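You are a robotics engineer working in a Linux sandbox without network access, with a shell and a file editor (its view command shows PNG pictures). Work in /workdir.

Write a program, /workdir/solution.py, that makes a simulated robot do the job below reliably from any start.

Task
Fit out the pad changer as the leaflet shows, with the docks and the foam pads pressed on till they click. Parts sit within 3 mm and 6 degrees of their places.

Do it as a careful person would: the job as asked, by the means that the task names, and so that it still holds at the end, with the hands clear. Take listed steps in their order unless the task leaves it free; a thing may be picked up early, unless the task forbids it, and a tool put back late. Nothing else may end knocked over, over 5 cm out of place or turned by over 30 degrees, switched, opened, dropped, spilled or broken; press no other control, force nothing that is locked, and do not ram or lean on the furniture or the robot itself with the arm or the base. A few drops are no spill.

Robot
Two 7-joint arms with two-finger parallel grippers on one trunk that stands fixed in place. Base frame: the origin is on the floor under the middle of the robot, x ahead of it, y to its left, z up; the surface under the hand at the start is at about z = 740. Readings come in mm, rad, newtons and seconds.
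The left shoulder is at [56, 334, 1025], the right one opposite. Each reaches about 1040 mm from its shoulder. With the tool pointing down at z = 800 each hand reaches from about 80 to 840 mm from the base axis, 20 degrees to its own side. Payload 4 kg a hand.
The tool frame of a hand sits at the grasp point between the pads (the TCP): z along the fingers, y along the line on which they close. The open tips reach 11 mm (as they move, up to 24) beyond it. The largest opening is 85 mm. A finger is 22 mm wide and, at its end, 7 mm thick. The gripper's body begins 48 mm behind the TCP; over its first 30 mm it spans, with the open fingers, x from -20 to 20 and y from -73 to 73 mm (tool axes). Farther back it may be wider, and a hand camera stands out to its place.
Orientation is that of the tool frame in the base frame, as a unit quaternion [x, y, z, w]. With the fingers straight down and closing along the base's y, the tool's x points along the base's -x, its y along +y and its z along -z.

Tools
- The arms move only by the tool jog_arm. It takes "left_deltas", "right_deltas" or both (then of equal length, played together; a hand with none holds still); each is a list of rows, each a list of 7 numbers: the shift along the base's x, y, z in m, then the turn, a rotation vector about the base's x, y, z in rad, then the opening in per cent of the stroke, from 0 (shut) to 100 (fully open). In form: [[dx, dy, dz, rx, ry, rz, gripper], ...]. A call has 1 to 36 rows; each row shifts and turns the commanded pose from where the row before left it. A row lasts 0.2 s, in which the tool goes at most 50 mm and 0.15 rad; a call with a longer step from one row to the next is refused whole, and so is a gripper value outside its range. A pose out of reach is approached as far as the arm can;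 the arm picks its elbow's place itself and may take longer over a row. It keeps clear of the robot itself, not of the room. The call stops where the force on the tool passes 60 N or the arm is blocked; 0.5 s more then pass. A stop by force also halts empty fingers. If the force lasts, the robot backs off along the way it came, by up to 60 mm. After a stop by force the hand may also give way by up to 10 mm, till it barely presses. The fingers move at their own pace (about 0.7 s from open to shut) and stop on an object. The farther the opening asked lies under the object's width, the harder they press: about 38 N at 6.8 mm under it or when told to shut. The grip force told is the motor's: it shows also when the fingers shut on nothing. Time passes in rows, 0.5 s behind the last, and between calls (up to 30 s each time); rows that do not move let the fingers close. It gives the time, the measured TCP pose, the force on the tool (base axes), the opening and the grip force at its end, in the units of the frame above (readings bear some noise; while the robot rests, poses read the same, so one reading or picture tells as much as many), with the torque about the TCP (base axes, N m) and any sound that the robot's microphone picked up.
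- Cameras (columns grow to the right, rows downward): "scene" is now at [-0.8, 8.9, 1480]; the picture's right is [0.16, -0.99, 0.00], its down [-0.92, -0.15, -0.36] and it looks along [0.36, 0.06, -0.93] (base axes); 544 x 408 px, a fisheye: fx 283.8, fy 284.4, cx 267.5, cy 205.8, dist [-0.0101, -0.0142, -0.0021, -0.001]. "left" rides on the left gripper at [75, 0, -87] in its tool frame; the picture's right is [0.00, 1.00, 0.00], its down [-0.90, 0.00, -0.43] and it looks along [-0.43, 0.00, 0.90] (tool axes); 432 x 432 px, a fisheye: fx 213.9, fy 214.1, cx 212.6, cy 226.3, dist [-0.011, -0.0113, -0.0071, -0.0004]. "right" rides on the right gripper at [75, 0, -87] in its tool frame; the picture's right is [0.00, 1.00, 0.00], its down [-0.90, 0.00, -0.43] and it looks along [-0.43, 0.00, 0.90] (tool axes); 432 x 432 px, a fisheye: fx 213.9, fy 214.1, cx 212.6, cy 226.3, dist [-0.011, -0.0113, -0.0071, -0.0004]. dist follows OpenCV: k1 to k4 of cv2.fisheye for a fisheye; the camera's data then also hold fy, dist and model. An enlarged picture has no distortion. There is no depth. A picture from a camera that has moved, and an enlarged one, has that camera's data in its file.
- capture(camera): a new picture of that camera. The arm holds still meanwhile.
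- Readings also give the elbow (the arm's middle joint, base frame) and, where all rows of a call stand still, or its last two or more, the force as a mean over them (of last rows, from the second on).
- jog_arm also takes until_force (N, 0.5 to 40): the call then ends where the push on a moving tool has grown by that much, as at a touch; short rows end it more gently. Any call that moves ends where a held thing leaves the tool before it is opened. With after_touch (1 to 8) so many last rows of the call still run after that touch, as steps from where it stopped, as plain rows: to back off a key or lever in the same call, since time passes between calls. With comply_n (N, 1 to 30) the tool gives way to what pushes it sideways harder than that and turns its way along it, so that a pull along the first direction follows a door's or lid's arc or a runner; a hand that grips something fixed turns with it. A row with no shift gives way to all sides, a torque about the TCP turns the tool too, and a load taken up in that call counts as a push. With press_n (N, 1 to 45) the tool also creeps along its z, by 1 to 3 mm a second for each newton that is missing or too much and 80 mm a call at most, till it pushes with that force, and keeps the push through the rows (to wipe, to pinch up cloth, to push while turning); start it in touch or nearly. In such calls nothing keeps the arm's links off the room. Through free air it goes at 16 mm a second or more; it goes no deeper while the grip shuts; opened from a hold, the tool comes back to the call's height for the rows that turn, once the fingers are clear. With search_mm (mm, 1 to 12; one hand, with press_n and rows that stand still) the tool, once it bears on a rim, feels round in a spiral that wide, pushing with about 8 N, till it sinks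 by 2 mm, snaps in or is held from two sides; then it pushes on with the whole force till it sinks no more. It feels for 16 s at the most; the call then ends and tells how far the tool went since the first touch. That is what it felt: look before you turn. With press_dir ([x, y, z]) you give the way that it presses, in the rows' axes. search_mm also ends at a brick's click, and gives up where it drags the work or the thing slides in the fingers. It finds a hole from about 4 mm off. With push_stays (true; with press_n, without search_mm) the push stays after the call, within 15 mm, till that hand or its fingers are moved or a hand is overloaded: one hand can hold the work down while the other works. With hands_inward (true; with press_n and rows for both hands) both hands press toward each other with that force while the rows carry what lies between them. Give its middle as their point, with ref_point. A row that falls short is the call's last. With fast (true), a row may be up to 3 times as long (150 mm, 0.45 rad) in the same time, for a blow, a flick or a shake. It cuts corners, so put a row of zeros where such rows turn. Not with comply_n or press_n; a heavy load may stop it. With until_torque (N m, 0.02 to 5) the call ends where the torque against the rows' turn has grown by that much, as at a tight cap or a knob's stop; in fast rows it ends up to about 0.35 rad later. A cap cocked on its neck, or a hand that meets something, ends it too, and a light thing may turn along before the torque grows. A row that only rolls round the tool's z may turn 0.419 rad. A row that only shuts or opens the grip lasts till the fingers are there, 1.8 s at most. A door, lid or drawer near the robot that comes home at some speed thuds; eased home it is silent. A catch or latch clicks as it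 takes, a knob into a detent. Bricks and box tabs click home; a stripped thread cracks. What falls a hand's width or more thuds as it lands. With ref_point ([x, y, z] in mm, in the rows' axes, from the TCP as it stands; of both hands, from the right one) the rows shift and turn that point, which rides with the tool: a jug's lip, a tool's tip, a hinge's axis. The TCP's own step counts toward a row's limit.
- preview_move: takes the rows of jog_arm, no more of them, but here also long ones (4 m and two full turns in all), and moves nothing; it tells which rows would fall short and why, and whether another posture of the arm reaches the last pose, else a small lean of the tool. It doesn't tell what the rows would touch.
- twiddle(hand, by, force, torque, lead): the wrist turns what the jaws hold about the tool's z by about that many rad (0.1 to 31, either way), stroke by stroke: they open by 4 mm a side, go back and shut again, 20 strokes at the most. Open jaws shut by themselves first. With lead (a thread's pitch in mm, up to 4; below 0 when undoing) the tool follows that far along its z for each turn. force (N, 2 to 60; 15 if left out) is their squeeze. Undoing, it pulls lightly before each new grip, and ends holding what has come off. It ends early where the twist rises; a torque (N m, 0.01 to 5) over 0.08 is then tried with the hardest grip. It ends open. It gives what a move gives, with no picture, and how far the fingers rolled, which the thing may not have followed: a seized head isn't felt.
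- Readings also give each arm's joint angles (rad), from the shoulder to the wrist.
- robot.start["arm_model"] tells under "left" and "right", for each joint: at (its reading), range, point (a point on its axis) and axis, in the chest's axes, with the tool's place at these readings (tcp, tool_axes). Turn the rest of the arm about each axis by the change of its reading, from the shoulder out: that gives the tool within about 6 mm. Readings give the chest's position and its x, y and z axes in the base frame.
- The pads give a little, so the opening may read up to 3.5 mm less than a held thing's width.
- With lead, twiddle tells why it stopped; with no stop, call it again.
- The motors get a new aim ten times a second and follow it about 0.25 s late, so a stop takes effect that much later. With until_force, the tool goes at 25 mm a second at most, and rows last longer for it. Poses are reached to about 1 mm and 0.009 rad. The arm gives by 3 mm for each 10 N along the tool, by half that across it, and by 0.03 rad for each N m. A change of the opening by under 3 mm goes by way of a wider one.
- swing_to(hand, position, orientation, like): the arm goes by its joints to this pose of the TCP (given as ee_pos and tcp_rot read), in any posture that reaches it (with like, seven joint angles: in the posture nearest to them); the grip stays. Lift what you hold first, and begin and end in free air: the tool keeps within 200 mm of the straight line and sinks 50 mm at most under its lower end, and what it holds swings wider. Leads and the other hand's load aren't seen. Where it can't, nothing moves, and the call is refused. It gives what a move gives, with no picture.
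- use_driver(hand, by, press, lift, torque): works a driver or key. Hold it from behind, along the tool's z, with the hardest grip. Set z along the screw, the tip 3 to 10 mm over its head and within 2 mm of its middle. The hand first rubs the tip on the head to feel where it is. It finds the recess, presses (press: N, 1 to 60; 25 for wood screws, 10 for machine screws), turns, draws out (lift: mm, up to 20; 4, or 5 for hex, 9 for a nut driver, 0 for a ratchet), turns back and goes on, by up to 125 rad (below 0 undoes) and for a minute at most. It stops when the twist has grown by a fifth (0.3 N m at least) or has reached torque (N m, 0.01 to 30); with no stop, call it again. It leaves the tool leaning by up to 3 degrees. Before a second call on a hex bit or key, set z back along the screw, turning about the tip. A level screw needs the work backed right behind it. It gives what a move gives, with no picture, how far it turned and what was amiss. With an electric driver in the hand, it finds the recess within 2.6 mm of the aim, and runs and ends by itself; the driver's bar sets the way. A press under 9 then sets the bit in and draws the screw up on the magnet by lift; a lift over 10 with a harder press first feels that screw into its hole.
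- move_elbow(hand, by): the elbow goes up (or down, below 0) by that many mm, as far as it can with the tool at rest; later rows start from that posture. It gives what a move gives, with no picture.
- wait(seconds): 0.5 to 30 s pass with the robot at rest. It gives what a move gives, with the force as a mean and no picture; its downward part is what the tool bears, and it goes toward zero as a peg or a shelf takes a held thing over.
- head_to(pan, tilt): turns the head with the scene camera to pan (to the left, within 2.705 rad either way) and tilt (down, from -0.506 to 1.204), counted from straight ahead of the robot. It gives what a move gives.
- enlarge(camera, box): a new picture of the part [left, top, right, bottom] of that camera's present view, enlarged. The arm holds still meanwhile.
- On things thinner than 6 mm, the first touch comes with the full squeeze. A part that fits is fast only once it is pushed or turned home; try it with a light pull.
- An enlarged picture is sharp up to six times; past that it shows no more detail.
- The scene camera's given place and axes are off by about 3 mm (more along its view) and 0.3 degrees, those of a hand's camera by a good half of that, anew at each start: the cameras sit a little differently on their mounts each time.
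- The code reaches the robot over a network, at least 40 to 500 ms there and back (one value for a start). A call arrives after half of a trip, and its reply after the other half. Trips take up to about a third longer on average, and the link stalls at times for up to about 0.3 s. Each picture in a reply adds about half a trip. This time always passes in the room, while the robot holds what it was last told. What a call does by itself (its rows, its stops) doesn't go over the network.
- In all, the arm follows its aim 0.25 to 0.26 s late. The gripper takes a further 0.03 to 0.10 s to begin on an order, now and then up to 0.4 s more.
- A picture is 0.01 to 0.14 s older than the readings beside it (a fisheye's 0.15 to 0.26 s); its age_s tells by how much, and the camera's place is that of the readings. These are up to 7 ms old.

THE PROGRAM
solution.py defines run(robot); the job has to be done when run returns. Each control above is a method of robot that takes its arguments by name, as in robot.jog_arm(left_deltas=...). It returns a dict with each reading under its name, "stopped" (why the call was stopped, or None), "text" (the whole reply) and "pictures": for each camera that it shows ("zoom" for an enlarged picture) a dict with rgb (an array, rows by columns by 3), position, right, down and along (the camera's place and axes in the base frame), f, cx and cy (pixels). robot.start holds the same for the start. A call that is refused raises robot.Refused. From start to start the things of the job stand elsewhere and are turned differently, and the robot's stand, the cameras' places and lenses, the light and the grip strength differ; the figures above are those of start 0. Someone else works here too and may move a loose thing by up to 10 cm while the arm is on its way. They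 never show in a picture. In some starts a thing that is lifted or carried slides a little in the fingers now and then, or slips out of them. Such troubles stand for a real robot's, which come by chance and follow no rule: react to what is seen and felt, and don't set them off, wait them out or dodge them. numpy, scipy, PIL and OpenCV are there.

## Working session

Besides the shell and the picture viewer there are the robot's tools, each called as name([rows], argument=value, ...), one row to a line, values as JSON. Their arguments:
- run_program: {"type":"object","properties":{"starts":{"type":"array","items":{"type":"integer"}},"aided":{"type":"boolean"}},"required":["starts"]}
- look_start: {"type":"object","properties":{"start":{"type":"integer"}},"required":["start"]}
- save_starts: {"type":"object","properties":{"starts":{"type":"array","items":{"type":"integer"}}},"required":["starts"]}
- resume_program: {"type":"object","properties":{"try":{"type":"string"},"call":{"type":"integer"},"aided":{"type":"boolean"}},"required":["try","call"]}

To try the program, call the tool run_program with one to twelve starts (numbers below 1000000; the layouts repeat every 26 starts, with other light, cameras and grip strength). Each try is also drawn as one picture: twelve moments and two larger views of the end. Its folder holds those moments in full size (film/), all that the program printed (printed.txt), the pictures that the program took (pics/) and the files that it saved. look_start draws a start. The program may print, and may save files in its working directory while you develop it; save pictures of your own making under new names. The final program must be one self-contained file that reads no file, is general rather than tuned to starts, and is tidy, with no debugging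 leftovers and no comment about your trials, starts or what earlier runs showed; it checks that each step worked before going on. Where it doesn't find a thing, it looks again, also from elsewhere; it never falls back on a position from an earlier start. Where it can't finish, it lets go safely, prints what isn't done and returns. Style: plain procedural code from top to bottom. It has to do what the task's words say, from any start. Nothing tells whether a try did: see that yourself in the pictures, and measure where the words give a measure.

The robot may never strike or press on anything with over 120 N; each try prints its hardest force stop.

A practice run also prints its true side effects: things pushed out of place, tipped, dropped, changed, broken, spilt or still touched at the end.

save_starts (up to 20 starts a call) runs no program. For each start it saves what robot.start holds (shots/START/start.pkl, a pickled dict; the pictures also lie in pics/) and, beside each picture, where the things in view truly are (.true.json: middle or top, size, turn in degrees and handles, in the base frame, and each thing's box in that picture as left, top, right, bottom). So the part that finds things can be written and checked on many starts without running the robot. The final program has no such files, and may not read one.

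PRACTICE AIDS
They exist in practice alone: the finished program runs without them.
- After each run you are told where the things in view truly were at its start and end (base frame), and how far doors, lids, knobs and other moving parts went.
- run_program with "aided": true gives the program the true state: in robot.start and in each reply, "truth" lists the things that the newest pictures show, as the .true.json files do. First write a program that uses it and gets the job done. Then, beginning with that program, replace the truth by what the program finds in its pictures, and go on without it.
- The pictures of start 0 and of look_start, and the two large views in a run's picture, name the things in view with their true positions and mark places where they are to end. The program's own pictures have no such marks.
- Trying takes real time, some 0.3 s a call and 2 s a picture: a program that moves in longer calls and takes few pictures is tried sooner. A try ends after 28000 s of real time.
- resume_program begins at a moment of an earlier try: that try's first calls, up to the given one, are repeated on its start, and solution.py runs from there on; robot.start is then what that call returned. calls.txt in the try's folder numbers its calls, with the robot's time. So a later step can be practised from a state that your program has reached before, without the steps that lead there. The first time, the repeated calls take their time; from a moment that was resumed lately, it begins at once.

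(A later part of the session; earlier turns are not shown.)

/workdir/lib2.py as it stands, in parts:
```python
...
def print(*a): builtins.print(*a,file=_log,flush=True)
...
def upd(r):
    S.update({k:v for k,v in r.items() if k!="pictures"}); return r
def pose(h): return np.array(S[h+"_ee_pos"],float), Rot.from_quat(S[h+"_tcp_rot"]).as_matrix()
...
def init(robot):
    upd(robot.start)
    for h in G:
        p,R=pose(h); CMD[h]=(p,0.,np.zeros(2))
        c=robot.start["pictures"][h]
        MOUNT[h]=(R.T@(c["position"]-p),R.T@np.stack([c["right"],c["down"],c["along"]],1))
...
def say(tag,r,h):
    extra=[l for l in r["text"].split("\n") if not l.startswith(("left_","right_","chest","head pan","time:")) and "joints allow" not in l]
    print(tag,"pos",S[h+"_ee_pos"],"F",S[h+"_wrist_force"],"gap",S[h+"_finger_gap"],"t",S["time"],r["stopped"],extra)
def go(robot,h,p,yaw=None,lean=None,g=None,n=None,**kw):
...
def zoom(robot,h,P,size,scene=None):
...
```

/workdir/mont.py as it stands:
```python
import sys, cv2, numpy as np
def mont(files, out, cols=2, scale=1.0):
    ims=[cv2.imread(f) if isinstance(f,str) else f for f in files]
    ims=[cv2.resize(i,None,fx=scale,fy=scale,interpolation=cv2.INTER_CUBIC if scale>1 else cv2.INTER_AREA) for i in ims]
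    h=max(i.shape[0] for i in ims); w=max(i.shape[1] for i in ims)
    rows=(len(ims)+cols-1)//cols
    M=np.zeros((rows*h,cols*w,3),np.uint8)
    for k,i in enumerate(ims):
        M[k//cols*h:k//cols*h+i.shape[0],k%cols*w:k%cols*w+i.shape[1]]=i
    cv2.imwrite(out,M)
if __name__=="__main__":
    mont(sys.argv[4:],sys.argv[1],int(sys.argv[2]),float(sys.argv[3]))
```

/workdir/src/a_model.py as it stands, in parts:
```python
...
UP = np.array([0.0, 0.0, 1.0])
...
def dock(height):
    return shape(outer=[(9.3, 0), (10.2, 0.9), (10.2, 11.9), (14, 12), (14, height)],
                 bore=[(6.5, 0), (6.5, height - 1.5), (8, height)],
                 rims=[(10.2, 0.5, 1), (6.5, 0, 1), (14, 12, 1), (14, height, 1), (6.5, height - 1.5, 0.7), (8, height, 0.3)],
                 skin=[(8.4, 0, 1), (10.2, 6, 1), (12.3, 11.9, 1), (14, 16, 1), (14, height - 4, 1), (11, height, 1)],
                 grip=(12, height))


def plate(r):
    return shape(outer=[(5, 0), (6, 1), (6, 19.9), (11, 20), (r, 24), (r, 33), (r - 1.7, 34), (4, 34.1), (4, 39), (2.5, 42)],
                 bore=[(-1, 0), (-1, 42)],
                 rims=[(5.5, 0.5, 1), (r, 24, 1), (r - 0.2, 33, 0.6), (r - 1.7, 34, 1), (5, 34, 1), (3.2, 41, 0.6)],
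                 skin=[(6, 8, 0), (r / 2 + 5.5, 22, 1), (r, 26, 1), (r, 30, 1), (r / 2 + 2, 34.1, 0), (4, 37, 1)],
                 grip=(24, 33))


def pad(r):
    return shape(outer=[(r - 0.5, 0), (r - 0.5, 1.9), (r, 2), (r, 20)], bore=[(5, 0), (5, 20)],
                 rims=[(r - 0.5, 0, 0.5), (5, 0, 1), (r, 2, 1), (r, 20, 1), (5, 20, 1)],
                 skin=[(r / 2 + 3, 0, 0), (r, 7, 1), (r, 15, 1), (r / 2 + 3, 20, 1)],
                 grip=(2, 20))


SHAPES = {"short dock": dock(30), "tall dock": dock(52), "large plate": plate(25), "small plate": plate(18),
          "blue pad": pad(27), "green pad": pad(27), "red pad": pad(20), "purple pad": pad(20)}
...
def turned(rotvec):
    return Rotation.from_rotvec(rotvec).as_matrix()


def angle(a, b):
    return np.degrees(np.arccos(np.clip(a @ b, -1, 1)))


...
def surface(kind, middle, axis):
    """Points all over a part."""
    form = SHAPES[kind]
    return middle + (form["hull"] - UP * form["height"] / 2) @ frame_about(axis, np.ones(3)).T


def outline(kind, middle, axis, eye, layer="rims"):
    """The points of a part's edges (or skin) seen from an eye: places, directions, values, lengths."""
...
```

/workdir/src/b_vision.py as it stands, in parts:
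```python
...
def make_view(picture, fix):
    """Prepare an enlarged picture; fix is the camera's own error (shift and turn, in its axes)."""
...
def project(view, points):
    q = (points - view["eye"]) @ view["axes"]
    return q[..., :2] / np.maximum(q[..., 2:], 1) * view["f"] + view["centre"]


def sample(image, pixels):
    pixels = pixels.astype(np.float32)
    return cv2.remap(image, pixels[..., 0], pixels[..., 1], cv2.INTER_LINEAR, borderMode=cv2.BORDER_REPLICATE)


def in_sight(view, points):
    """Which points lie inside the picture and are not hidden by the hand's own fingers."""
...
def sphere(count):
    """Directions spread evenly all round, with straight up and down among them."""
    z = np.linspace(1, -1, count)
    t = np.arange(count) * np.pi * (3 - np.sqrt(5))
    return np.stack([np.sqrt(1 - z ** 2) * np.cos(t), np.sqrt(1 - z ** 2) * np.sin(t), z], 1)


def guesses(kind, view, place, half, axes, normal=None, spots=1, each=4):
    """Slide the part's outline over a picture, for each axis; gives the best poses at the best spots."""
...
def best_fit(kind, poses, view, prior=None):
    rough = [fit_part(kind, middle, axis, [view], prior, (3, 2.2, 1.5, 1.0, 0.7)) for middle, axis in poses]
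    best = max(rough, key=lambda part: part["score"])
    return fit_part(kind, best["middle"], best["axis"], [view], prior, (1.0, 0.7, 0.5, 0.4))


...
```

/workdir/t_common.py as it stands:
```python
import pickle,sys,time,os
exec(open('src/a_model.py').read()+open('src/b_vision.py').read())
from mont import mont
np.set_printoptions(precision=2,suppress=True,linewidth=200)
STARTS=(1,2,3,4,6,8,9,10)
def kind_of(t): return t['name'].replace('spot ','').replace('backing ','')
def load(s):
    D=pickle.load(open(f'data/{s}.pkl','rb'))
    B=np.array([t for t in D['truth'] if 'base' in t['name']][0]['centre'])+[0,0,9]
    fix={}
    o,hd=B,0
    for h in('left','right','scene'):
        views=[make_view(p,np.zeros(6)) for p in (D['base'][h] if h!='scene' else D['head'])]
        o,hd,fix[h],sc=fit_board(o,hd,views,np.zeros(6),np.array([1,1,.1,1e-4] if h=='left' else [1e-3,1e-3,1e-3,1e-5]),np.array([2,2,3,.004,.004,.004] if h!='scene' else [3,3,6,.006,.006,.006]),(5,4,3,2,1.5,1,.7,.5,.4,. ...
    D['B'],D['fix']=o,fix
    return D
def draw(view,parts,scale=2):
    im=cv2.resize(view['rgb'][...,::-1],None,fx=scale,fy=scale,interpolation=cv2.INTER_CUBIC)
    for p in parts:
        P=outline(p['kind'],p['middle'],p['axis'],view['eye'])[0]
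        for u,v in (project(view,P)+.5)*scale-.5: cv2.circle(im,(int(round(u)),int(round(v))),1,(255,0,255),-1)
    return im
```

```bash
cd /workdir && python3 - <<'E'
s=open('src/a_model.py').read()
s=s.replace("(14, 12, 1), (14, height, 1), (6.5, height - 1.5, 0.7), (8, height, 0.3)]","(14, 12.4, 1), (14, height, 1), (6.5, height - 1.5, 0.7), (7.8, height, 0.3)]")
s=s.replace("(r, 33), (r - 1.7, 34), (4, 34.1)","(r, 33.3), (r - 2, 34), (4, 34.1)")
s=s.replace("rims=[(5.5, 0.5, 1), (r, 24, 1), (r - 0.2, 33, 0.6), (r - 1.7, 34, 1), (5, 34, 1), (3.2, 41, 0.6)]","rims=[(5.5, 0.5, 1), (r, 24.3, 1), (r, 33.3, 0.6), (r - 2, 34, 1), (5, 34, 1), (3.2, 41.3, 0.6)]")
s=s.replace("(r, 2, 1), (r, 20, 1), (5, 20, 1)]","(r, 2, 1), (r - 0.2, 20, 0.7), (5, 20, 1)]")
open('src/a_model.py','w').write(s)
E
cat > t_head.py <<'E'
from t_common import *
def lowest(kind,middle,axis):
    P=surface(kind,middle,axis);return P[P[:,2].argmin()]
def resting(kind,z,slack=3):
    def prior(m,a):
        low=lowest(kind,m,a)
        return [(np.array([0,0,1.,0,0,0])/slack,(z-low[2])/slack)]
    return prior
AX=sphere(70)
for s in map(int,sys.argv[1:]):
    D=load(s);B=D['B'];V=[make_view(p,D['fix']['scene']) for p in D['head']]
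    found=[];t0=time.time()
    for k in SHAPES:
        t1=time.time()
        for v,dy in zip(V,(-360,-120,120,360)):
            for poses in guesses(k,v,B+[30,dy,-8],(220,135),AX,UP,spots=4):
                p=best_fit(k,poses,v,resting(k,745,4));p['v']=v
                found.append(p)
    print(s,'time %.1f'%(time.time()-t0))
    T=[t for t in D['truth'] if 'changer' not in t['name']]
    for k in SHAPES:
        line=''
        for p in sorted([p for p in found if p['kind']==k],key=lambda p:-p['score'])[:6]:
            t=min(T,key=lambda t:np.linalg.norm(p['middle']-t['centre']));d=np.linalg.norm(p['middle']-t['centre'])
            if d<15 and kind_of(t)==k: line+=' [%.2f d%.0f t%d/%d]'%(p['score'],d,angle(p['axis'],UP),t['tilt'])
            else: line+=' %.2f%s'%(p['score'],'('+kind_of(t)+')' if d<15 else '')
        print('  %-12s'%k,line)
    mont([draw(v,[p for p in found if p['v'] is v and p['score']>.25],1.4) for v in V[::-1]],f'v/h{s}.png',2)
E
python3 t_head.py 1 2 & python3 t_head.py 6 9 > /tmp/o2; wait; cat /tmp/o2
```

```text
1 time 21.6
  short dock    [0.78 d8 t0/0] [0.57 d8 t0/0] [0.26 d11 t111/0] 0.19(large plate) 0.18 0.16
  tall dock     [0.85 d7 t0/0] [0.61 d10 t5/0] 0.51 0.49 [0.44 d6 t87/90] 0.43
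  large plate   [0.86 d2 t0/0] [0.86 d3 t0/0] [0.76 d4 t3/0] [0.67 d4 t7/0] 0.15 0.10
  small plate   [0.86 d7 t0/0] [0.85 d7 t0/0] [0.67 d9 t11/0] 0.42 0.34(large plate) 0.27(large plate)
  blue pad      [0.62 d8 t18/13] [0.41 d10 t18/13] 0.37 0.31
  green pad     [0.67 d9 t3/0] 0.24 0.22 0.18 0.08
  red pad       [0.64 d8 t29/25] 0.09 0.05
  purple pad    [0.69 d8 t1/0] 0.00
2 time 17.5
  short dock    [0.73 d9 t1/0] [0.50 d6 t175/180] 0.10(large plate) 0.10(small plate) 0.06 0.00
  tall dock     [0.79 d7 t0/0] [0.69 d6 t0/0] 0.53 0.50 0.43 0.42
  large plate   [0.81 d8 t1/0] [0.77 d9 t3/0] [0.66 d5 t52/51] 0.23(small plate) 0.18(small plate)
  small plate   [0.75 d9 t4/0] [0.75 d8 t2/0] [0.68 d10 t6/0] [0.61 d11 t14/0] 0.35 0.31(large plate)
  blue pad      [0.57 d3 t7/14] 0.24
  green pad     [0.49 d6 t2/0] 0.24 0.19 0.00(purple pad)
  red pad       [0.59 d6 t4/0] 0.19 0.07
  purple pad    [0.66 d9 t0/0]
6 time 23.2
  short dock    [0.79 d7 t0/0] [0.79 d7 t0/0] [0.57 d5 t67/69] 0.31 0.31 0.16
  tall dock     [0.82 d7 t0/0] [0.67 d7 t2/0] [0.58 d10 t6/0] 0.50 0.47 0.42
  large plate   [0.84 d8 t0/0] [0.81 d8 t2/0] [0.77 d3 t1/0] [0.60 d4 t3/0] 0.19(small plate) 0.18(small plate)
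  small plate   [0.73 d6 t2/0] [0.72 d5 t2/0] [0.66 d8 t89/90] [0.46 d6 t18/0] 0.37 0.34(large plate)
  blue pad      [0.68 d10 t3/0] 0.26 0.23 0.00
  green pad     [0.61 d8 t2/0] 0.24 0.22 0.19 0.07
  red pad       [0.59 d8 t31/29] 0.10 0.09 0.02
  purple pad    [0.60 d7 t18/17] 0.06
9 time 19.8
  short dock    [0.78 d8 t0/0] [0.76 d9 t1/0] 0.22 0.19 0.18(large plate) 0.17
  tall dock     [0.82 d7 t0/0] [0.61 d9 t4/0] [0.55 d7 t89/90] 0.51 0.48 0.42
  large plate   [0.85 d6 t0/0] [0.82 d3 t0/0] [0.79 d7 t2/0] [0.40 d10 t177/0] 0.13(small plate) 0.01(small plate)
  small plate   [0.78 d5 t1/0] [0.76 d5 t1/0] [0.73 d5 t3/0] [0.53 d5 t24/0] 0.38(large plate) 0.35
  blue pad      [0.66 d8 t3/0] [0.43 d7 t16/0] 0.29
  green pad     [0.62 d7 t3/0] 0.21 0.21 0.16 0.15
  red pad       [0.56 d9 t22/21] 0.13 0.08
  purple pad    [0.68 d8 t3/0] 0.24
```

View /workdir/v/h1.png

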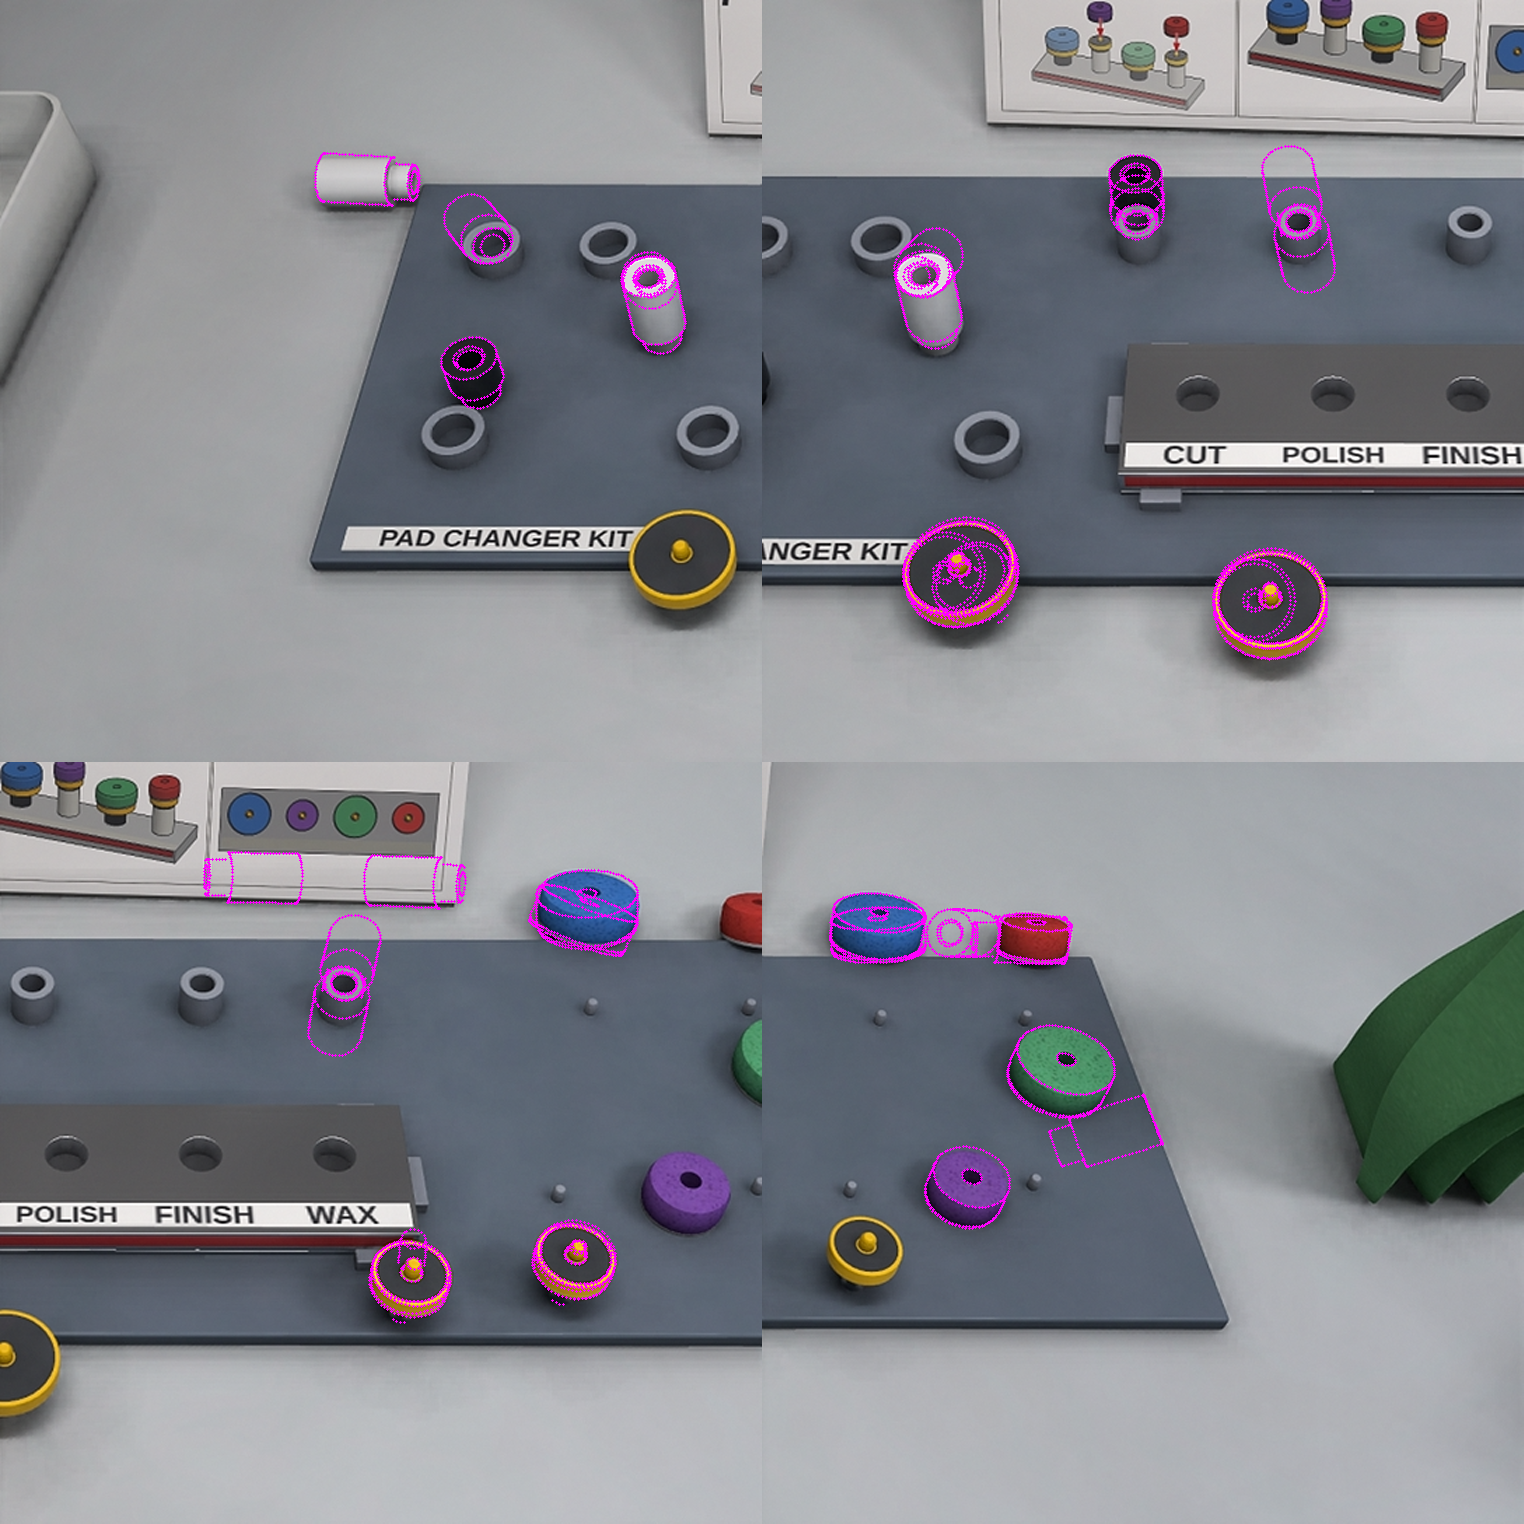

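```bash
cd /workdir && cat > t_col.py <<'E'
from t_common import *
X,Y=np.meshgrid(np.arange(-200,200,7.),np.arange(-470,470,7.));G=np.stack([X.ravel(),Y.ravel(),0*X.ravel()],1)
onb=(G[:,0]>-60)&(G[:,0]<165)&(abs(G[:,1])<380)&~((abs(G[:,0])<55)&(abs(G[:,1])<150))
ont=(G[:,0]<-100)|(abs(G[:,1])>405)|((G[:,0]>190)&(abs(G[:,1])>250))
def med(v,P):
    ok=in_sight(v,P)
    return np.median(sample(v['rgb'],project(v,P[ok])[None])[0],0) if ok.sum()>30 else np.full(3,np.nan)
for s in STARTS:
    D=load(s);B=D['B']
    V=[('scene',make_view(p,D['fix']['scene']),None) for p in D['head']]+[(h,make_view(p,D['fix'][h]),t) for t,h,pics in D['parts'] for p in pics]
    for cam in ('scene','left','right'):
        b=np.array([med(v,B+G[onb]-UP*18) for h,v,t in V if h==cam]);tb=np.array([med(v,B+G[ont]-UP*28) for h,v,t in V if h==cam])
        out=''
        for name in ('tall dock','short dock'):
            S=[]
            for t in D['truth']:
                if t['name']==name and t['tilt']==0:
                    for h,v,_ in V:
                        if h!=cam: continue
                        P=outline(name,np.array(t['centre']),UP,v['eye'],'skin')[0];P=P[in_sight(v,P)]
                        if len(P)>10 and (_ is t or cam=='scene'): S.append(sample(v['rgb'],project(v,P)[None])[0])
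            if S: S=np.vstack(S);out+=' %s %s %s'%(name[0],np.percentile(S.mean(1),[10,30,50,90]).astype(int),np.median(S,0).astype(int))
        print(s,cam[0],'board',np.nanmedian(b,0).astype(int),int(np.nanmin(b[:,1])),int(np.nanmax(b[:,1])),'table',np.nanmedian(tb,0).astype(int),int(np.nanmin(tb[:,1])),int(np.nanmax(tb[:,1])),out)
E
python3 t_col.py 2>/dev/null
```

```text
1 s board [ 86  95 108] 90 100 table [174 177 180] 163 187  t [ 83 106 135 220] [131 135 139] s [18 26 36 78] [35 36 39]
1 l board [65 77 91] 52 85 table [122 133 142] 123 139  t [ 85 126 158 189] [145 158 170] s [26 33 36 51] [32 36 43]
1 r board [ 80  93 114] 73 106 table [145 154 171] 88 195 
2 s board [102 116 140] 110 120 table [203 210 223] 199 221  t [ 86 143 162 251] [155 161 172] s [16 28 40 97] [37 39 45]
2 l board [ 87  98 116] 79 114 table [168 177 189] 142 206  t [114 141 170 230] [161 169 180] s [33 39 46 72] [42 45 52]
2 r board [ 77  91 112] 81 108 table [143 156 167] 100 185 
3 s board [ 92 115 136] 109 118 table [187 214 226] 202 227  t [153 162 179 251] [161 184 193] s [23 28 43 51] [33 44 51]
3 l board [63 72 82] 51 90 table [118 124 125] 101 166  t [ 82 102 114 174] [111 116 117] s [31 36 39 52] [36 40 44]
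3 r board [65 74 89] 57 92 table [135 145 152] 123 155 
4 s board [ 82  99 111] 91 102 table [171 184 187] 174 195  t [ 68 109 134 221] [127 137 140] s [16 23 37 56] [34 38 41]
4 l board [74 83 87] 66 100 table [171 177 170] 133 193  t [ 81 119 155 204] [155 159 153] s [26 34 39 60] [37 40 40]
4 r board [72 85 88] 71 108 table [170 173 170] 119 191 
6 s board [ 76  89 103] 83 93 table [158 169 174] 152 177  t [ 77 117 135 204] [128 136 141] s [20 25 35 49] [32 35 39]
6 l board [ 86  98 111] 77 119 table [167 173 173] 149 202  t [123 155 172 224] [164 173 181] s [41 47 52 61] [47 52 56]
6 r board [ 81  94 110] 83 102 table [134 140 140] 115 184 
8 s board [ 78  89 104] 85 95 table [164 171 178] 158 178  t [ 77 114 142 203] [137 142 147] s [13 21 28 40] [24 29 33]
8 l board [84 89 96] 65 107 table [139 135 132] 117 163  t [ 95 121 151 192] [155 151 148] s [39 45 52 66] [51 51 53]
8 r board [74 76 83] 64 86 table [152 144 139] 113 158 
9 s board [ 80  93 106] 83 95 table [163 171 176] 156 180  t [ 75  95 127 204] [124 128 130] s [13 21 30 64] [27 30 33]
9 l board [68 76 86] 63 99 table [147 152 155] 121 176  t [ 95 146 180 212] [175 181 186] s [29 36 45 65] [40 44 49]
9 r board [ 81  89 101] 79 107 table [161 165 169] 117 195 
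10 s board [ 81 100 123] 96 105 table [169 188 206] 182 196  t [101 138 156 236] [141 157 172] s [15 24 35 72] [30 35 42]
10 l board [62 73 85] 62 91 table [128 134 138] 100 164  t [ 78 116 134 168] [128 134 138] s [24 27 32 47] [29 32 35]
10 r board [72 75 84] 68 91 table [119 118 119] 85 133 
```

```bash
cd /workdir && cp solution.py collect.py && cat lib2.py > solution.py && cat >> solution.py <<'E'
def raw(robot,h,rows,tag,**kw):
    r=upd(robot.jog_arm(**{h+"_deltas":rows},**kw)); say(tag,r,h); return r
def sync(h): CMD[h]=(pose(h)[0],)+CMD[h][1:]
def exact(robot,h,p):
    for i in range(2):
        d=(np.array(p)-pose(h)[0])/1000
        raw(robot,h,[[*d,0,0,0,G[h]],[0]*6+[G[h]]],"fix %s"%np.round(d*1000,1))
    sync(h)
def run(robot):
    init(robot)
    h="left"
    go(robot,h,[482,168,870],1.57,g=60); go(robot,h,[482,168,783]); exact(robot,h,[482,168,783]); go(robot,h,[482,168,783],g=0,n=5); sync(h)
    go(robot,h,[482,168,840]); go(robot,h,[598,22,840]); exact(robot,h,[598+2.5,22+2,817])
    raw(robot,h,[[0,0,-.003,0,0,0,0]]*6,"touch",until_force=4)
    raw(robot,h,[[0,0,0,0,0,0,0]]*5,"search",press_n=20,search_mm=5)
    raw(robot,h,[[0,0,0,0,0,0,0]]*3,"still")
    raw(robot,h,[[0,0,0,0,0,0,55]],"open"); G[h]=55
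    raw(robot,h,[[0,0,.02,0,0,0,55]]*3,"up 60"); sync(h)
    go(robot,h,[695,145,880],1.57,[.1,0],g=85); go(robot,h,[695,145,860],1.57,[0,0]); go(robot,h,[695,145,795]); exact(robot,h,[695,145,795]); go(robot,h,[695,145,795],g=0,n=5); sync(h)
    go(robot,h,[695,145,870]); go(robot,h,[598,22,870]); exact(robot,h,[598+1.5,22-1.5,836])
    raw(robot,h,[[0,0,-.003,0,0,0,0]]*12,"touch",until_force=5)
    raw(robot,h,[[0,0,0,0,0,0,0]]*3,"still")
    raw(robot,h,[[0,0,0,0,0,0,0]]*5,"search",press_n=10,search_mm=5)
    raw(robot,h,[[0,0,0,0,0,0,80]],"open"); G[h]=80
    raw(robot,h,[[0,0,.02,0,0,0,80]]*3,"up 60"); sync(h)
    go(robot,h,[450,330,1000])
    h="right"
    go(robot,h,[638,-306,870],-1.57,g=90); go(robot,h,[638,-306,776]); exact(robot,h,[638,-306,776])
    for g in (62,56,0):
        raw(robot,h,[[0,0,0,0,0,0,g]],"shut %d"%g); print(S["right_grasp_force"])
    G[h]=0; sync(h)
    go(robot,h,[638,-306,860]); zoom(robot,h,pose(h)[0]-[0,0,15],110); go(robot,h,[598,22,860],-1.57); exact(robot,h,[598,22,840]); zoom(robot,h,pose(h)[0]-[0,0,25],130)
    raw(robot,h,[[0,0,-.003,0,0,0,0]]*8,"touch",until_force=4)
    for i in range(12):
        r=raw(robot,h,[[0,0,-.002,0,0,0,0],[0]*7,[0]*7],"step")
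        if abs(S["right_wrist_force"][2])>35: break
    zoom(robot,h,pose(h)[0]-[0,0,25],130)
    raw(robot,h,[[0,0,0,0,0,0,90]],"open"); G[h]=90
    raw(robot,h,[[0,0,.02,0,0,0,90]]*4,"up 80"); sync(h)
    zoom(robot,h,[598,22,800],130)
E
```

```text
(no output)
```

run_program(starts=[0], aided=true)

```text
start 0: the program ran to its end; ended at 107 s after 60 calls; force stops 0; side effects: none; picture: runs/009_start0/film.png
truly, at the start (base frame, mm): large backing plate middle [759.0, 402.0, 771.0], turned -41.0 degrees; small backing plate middle [786.0, 245.0, 754.0], turned -141.0 degrees; large backing plate middle [695.0, 145.0, 771.0], turned -153.0 degrees; small backing plate middle [698.0, 227.0, 771.0], turned -4.0 degrees; short dock middle [482.0, 168.0, 755.0], turned 6.0 degrees; blue spot pad middle [792.0, -334.0, 755.0], turned 65.0 degrees; tall dock middle [802.0, 309.0, 766.0], turned 135.0 degrees; purple spot pad middle [779.0, -194.0, 756.0], turned 98.0 degrees; short dock middle [510.0, 383.0, 765.0], turned 16.0 degrees; green spot pad middle [638.0, -306.0, 760.0], turned -71.0 degrees; tall dock middle [573.0, 331.0, 776.0], turned -3.0 degrees; red spot pad middle [629.0, -234.0, 760.0], turned -3.0 degrees; pad changer base middle [590.0, 55.0, 759.0], turned -90.0 degrees; pad changer kit board middle [635.0, 55.0, 756.0], turned -90.0 degrees
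truly, at the end (base frame, mm): large backing plate middle [759.0, 402.0, 771.0], turned -41.0 degrees; small backing plate middle [786.0, 245.0, 754.0], turned -141.0 degrees; large backing plate middle [599.0, 23.0, 787.0], turned -152.0 degrees; small backing plate middle [698.0, 227.0, 771.0], turned -4.0 degrees; short dock middle [598.0, 22.0, 771.0], turned 7.0 degrees; blue spot pad middle [792.0, -334.0, 755.0], turned 65.0 degrees; tall dock middle [802.0, 309.0, 766.0], turned 135.0 degrees; purple spot pad middle [779.0, -194.0, 756.0], turned 98.0 degrees; short dock middle [510.0, 383.0, 765.0], turned 16.0 degrees; green spot pad middle [599.0, 23.0, 810.0], turned -73.0 degrees; tall dock middle [573.0, 331.0, 776.0], turned -3.0 degrees; red spot pad middle [629.0, -234.0, 760.0], turned -3.0 degrees; pad changer base middle [590.0, 55.0, 759.0], turned -90.0 degrees; pad changer kit board middle [635.0, 55.0, 756.0], turned -90.0 degrees; pad changer leaflet middle [906.0, 55.0, 873.0], turned -90.0 degrees
```

```bash
cd /workdir && grep -v "^go" runs/009_start0/log.txt | cut -c1-330; ls runs/009_start0/pics; python3 mont.py v/m.png 4 0.9 runs/009_start0/pics/*zoom*.png
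```

```text
fix [0.1 0.2 0.7] pos [482.0, 168.7, 783.9] F [0.1, -0.1, 0.0] gap 51.4 t 6.1 None []
fix [ 0.  -0.7 -0.9] pos [482.1, 167.7, 782.5] F [-0.3, -1.0, 0.7] gap 51.4 t 7.1 None []
fix [  2.5   1.6 -23.6] pos [600.4, 24.9, 816.7] F [0.4, -0.2, -0.6] gap 27.5 t 14.1 None []
fix [ 0.1 -0.9  0.3] pos [600.7, 23.8, 817.2] F [0.6, -0.5, -0.3] gap 27.5 t 15.1 None []
touch pos [600.4, 23.5, 810.5] F [-0.4, 0.2, 0.6] gap 27.5 t 16.7 stopped in row 5 (left hand): the force on the tool changed by as much as was asked; the commanded pose now lies on the row's line, as far along as the tool got ["stopped in row 5 (left hand): the force on the tool changed by as much as was asked; the commanded po
search pos [598.1, 22.0, 798.6] F [-0.1, -0.4, 0.5] gap 27.5 t 22.1 stopped in row 5 (left hand): it sank and bears again, or is held from two sides; the commanded pose is now the measured one ['the left tool went since the first touch: [-2.7, -1.5, -11.9]', 'heard: snap', 'stopped in row 5 (left hand): it sank and bears again, 
still pos [598.1, 22.0, 798.6] F [0.3, 0.2, 0.5] gap 27.5 t 23.4 None []
open pos [598.1, 22.0, 798.5] F [-0.6, 0.7, -0.7] gap 46.3 t 24.4 None []
up 60 pos [598.1, 21.8, 858.9] F [0.8, -0.9, -0.8] gap 46.7 t 25.7 None []
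fix [0.1 0.  0.2] pos [694.9, 145.1, 794.7] F [-0.4, -1.1, 0.5] gap 72.3 t 31.9 None []
fix [ 0.1 -0.1  0.3] pos [694.9, 145.1, 794.6] F [1.3, -0.6, 1.3] gap 72.3 t 32.9 None []
fix [  2.1  -1.5 -33.7] pos [599.7, 20.7, 835.3] F [-0.1, -0.2, -1.8] gap 49.3 t 39.6 None []
fix [-0.2 -0.2  0.7] pos [599.8, 20.6, 836.6] F [-0.6, 0.8, -0.3] gap 49.3 t 40.7 None []
touch pos [599.7, 21.0, 830.3] F [-0.5, 0.8, 0.6] gap 49.3 t 42.2 stopped in row 5 (left hand): the force on the tool changed by as much as was asked; the commanded pose now lies on the row's line, as far along as the tool got ["stopped in row 5 (left hand): the force on the tool changed by as much as was asked; the commanded po
still pos [599.6, 21.1, 830.1] F [-0.8, 1.2, 0.7] gap 49.3 t 43.5 None []
search pos [597.5, 22.1, 812.1] F [-1.0, 2.5, 11.2] gap 49.3 t 62.5 None ['the left tool went since the first touch: [-1.6, 0.5, -0.1]']
open pos [597.4, 22.1, 812.2] F [-0.7, 0.5, -0.1] gap 68.4 t 64.2 None []
up 60 pos [596.0, 23.5, 864.3] F [-0.2, -0.5, -0.4] gap 68.4 t 65.4 None []
fix [-1.   0.1  0.2] pos [637.9, -306.3, 776.9] F [-0.1, 0.5, -0.2] gap 77.0 t 74.3 None []
fix [ 0.1  0.3 -0.9] pos [637.8, -306.0, 775.9] F [0.3, 0.0, 0.3] gap 77.0 t 75.4 None []
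shut 62 pos [637.8, -306.0, 775.9] F [0.3, 0.5, 0.4] gap 52.8 t 76.4 None []
0.0
shut 56 pos [637.8, -306.0, 776.0] F [0.7, 0.4, 0.0] gap 52.8 t 77.5 None []
21.8
shut 0 pos [637.8, -306.0, 776.0] F [0.5, 0.1, 0.1] gap 52.8 t 78.8 None []
36.9
drift [0. 0. 0.]
fix [  0.9  -0.6 -19.1] pos [598.2, 21.7, 840.2] F [-0.3, -0.2, 0.8] gap 52.8 t 84.3 None []
fix [-0.2  0.3 -0.2] pos [598.1, 21.7, 840.3] F [-0.4, 0.1, 0.5] gap 52.8 t 85.4 None []
drift [0. 0. 0.]
touch pos [598.2, 22.3, 826.2] F [1.1, 0.3, 0.7] gap 52.8 t 87.6 stopped in row 7 (right hand): the force on the tool changed by as much as was asked; the commanded pose now lies on the row's line, as far along as the tool got ['heard: snap', "stopped in row 7 (right hand): the force on the tool changed by as much as was asked; 
step pos [598.3, 22.4, 826.2] F [0.1, -0.2, 3.4] gap 52.8 t 88.9 None []
step pos [598.3, 22.4, 826.1] F [-1.9, -1.7, 5.9] gap 52.8 t 90.2 None []
step pos [598.4, 22.5, 826.1] F [-2.7, -1.8, 9.1] gap 52.8 t 91.4 None []
step pos [598.5, 22.5, 826.1] F [-2.9, -2.5, 11.7] gap 52.8 t 92.6 None []
step pos [598.5, 22.6, 826.1] F [-3.4, -2.9, 13.7] gap 52.8 t 93.8 None []
step pos [598.6, 22.7, 826.1] F [-4.7, -3.3, 15.4] gap 52.8 t 95.1 None []
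step pos [598.7, 22.7, 826.1] F [-5.1, -3.8, 18.1] gap 52.8 t 96.3 None []
step pos [598.8, 22.8, 826.2] F [-6.5, -5.0, 21.3] gap 52.8 t 97.6 None []
step pos [598.9, 22.9, 826.1] F [-8.1, -5.6, 23.6] gap 52.8 t 98.8 None []
step pos [599.0, 23.0, 826.1] F [-9.1, -5.9, 27.4] gap 52.8 t 100.1 None []
step pos [599.1, 23.1, 826.1] F [-9.8, -6.3, 28.9] gap 52.8 t 101.3 None []
step pos [599.2, 23.3, 826.0] F [-9.0, -7.5, 31.8] gap 52.8 t 102.5 None []
drift [0. 0. 0.]
open pos [599.1, 23.0, 826.2] F [-0.1, -0.6, 0.0] gap 76.7 t 104.8 None []
up 80 pos [598.7, 21.7, 882.0] F [-0.8, -1.0, -0.8] gap 76.6 t 106.2 None []
drift [0. 0. 0.]
000_left.json
000_left.png
000_right.json
000_right.png
000_scene.json
000_scene.png
050_zoom.json
050_zoom.png
054_zoom.json
054_zoom.png
071_zoom.json
071_zoom.png
075_zoom.json
075_zoom.png
```

View /workdir/v/m.png

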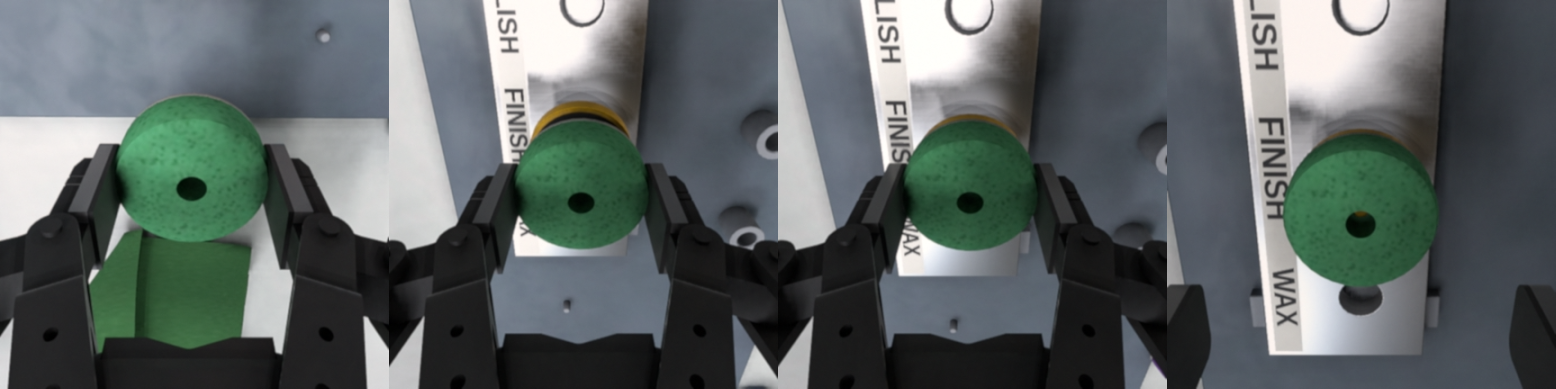

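```bash
cd /workdir && python3 -c "
import pickle,numpy as np
from mont import mont
L=[]
for s in (1,9,6):
    D=pickle.load(open(f'data/{s}.pkl','rb'))
    L+=[D[k]['rgb'][...,::-1] for k in ('leaflet','right','scene')]
mont(L,'v/b.png',3,0.95)
"
```

```text
(no output)
```

View /workdir/v/b.png

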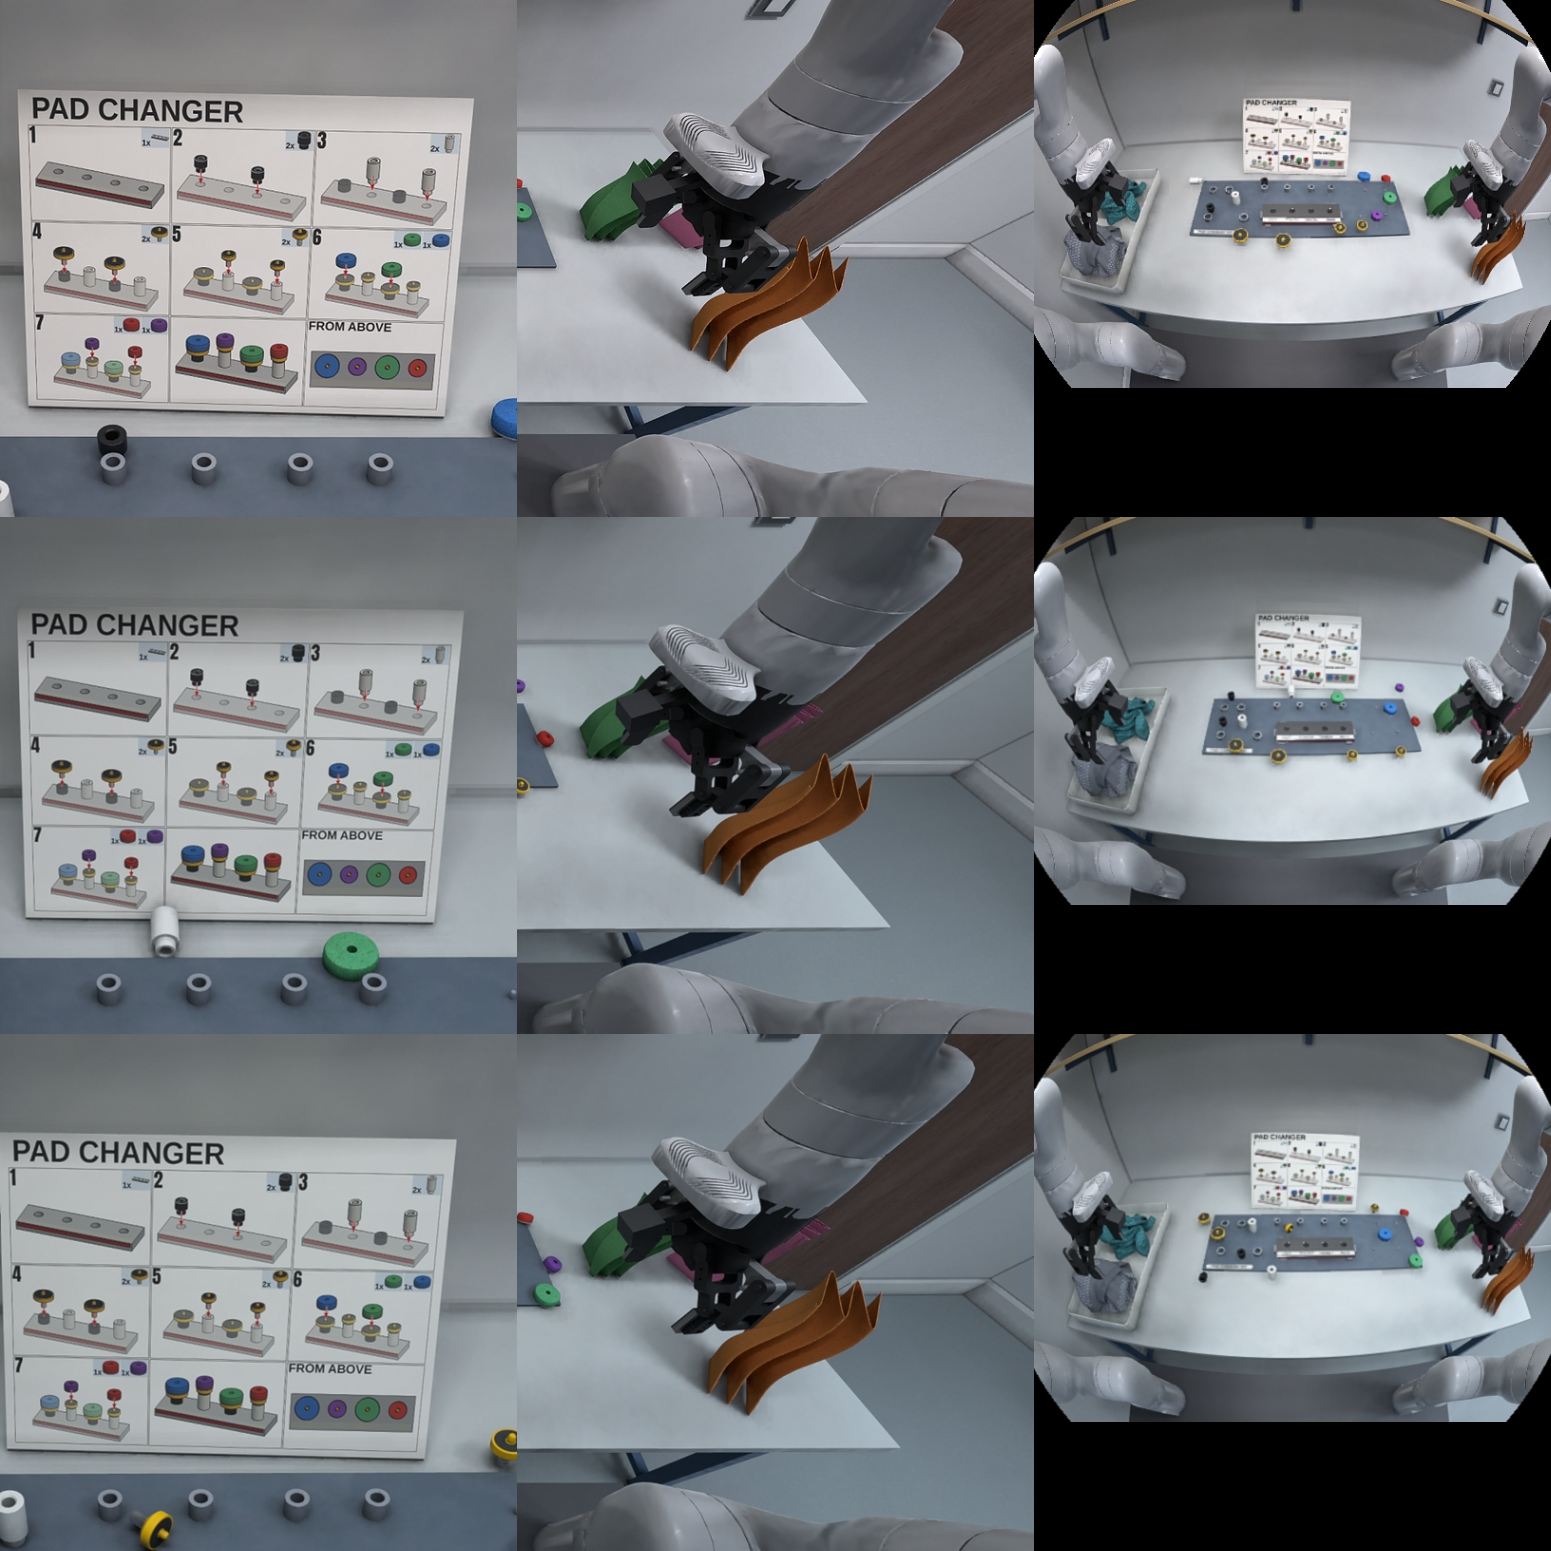

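```bash
cd /workdir && cat > t_leaf.py <<'E'
from t_common import *
from scipy.optimize import least_squares
# corners picked in the montage (scale .95): BL, BR, TR, TL
C={1:[(28,405),(444,417),(473,99),(17,89)],9:[(26,917-517),(435,924-517),(463,611-517),(14,609-517)],6:[(7,1450-1034),(424,1459-1034),(457,1140-1034),(-6,1133-1034)]}
ims=[]
for s,c in C.items():
    D=load(s);v=make_view(D['leaflet'],D['fix']['scene']);c=(np.array(c)+.5)/.95-.5
    def pts(q,U,Vv):
        T=turned(UP*q[2]);up=T@np.array([np.sin(q[3]),0,np.cos(q[3])])
        return np.array([q[0],q[1],740])+U[...,None]*T[:,1]+Vv[...,None]*up
    f=lambda q:(project(v,pts(q,np.array([1,-1,-1,1])*q[4]/2,np.array([0,0,1,1])*q[5]))-c).ravel()
    r=least_squares(f,[D['B'][0]+210,D['B'][1],0,.47,420,297]);q=r.x
    print(s,q[:2]-D['B'][:2],np.degrees(q[2:4]),q[4:],r.fun)
    Vv,U=np.meshgrid(np.arange(320,-20,-.5),np.arange(230,-230,-.5),indexing='ij')
    g=sample(v['rgb'],project(v,pts(q,U,Vv))).astype(float).mean(-1)
    from scipy.signal import find_peaks
    print('rows',320-find_peaks(-np.median(g[:,100:-100],1),prominence=8)[0]*.5,'cols',230-find_peaks(-np.median(g[130:-80],0),prominence=8)[0]*.5)
E
python3 t_leaf.py; python3 - <<'E'
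import json
for l in json.load(open('/workdir/shots/0/pics/000_scene.true.json'))['things']: 
    if 'leaf' in l['name']: print(l)
E
```

```text
1 [221.21  18.82] [-2.1  30.17] [422.92 302.07] [-0.37  0.21 -0.35 -0.23  0.33 -0.19  0.33  0.21]
rows [303.5 271.5 208.  183.  128.   95.5  63.5  48.   36.5  32.   28.    7.5  -1. ] cols [ 213.   202.5  145.   122.5  102.    95.    67.    39.5   12.5  -14.5  -37.5  -42.   -68.5 -103.  -111.  -123.  -141.5 -149.  -175.  -202.5]
9 [237.36  13.03] [-0.87 30.12] [424.61 301.26] [-1.35  1.68 -0.63 -1.69  0.58  0.84  1.23 -0.82]
rows [272.5 208.  184.5 129.   96.   63.5  37.5  29.    8.    0. ] cols [ 213.   202.   170.5  145.5  122.   102.5   95.    67.5   39.5   12.5  -15.5  -41.5  -68.  -102.  -103.5 -111.  -123.  -149.5 -174.  -203. ]
6 [210.91  32.55] [-1.91 27.91] [422.52 302.14] [-0.75  0.26 -0.51 -0.29  0.47 -0.41  0.66  0.44]
rows [272.5 209.  185.  130.   96.5  64.   38.   29.5   8.5   0. ] cols [ 200.5  145.   121.   101.5   94.5   67.    39.    12.   -15.   -36.5  -68.  -102.  -103.  -111.  -122.5 -148.5 -170.5 -202. ]
```

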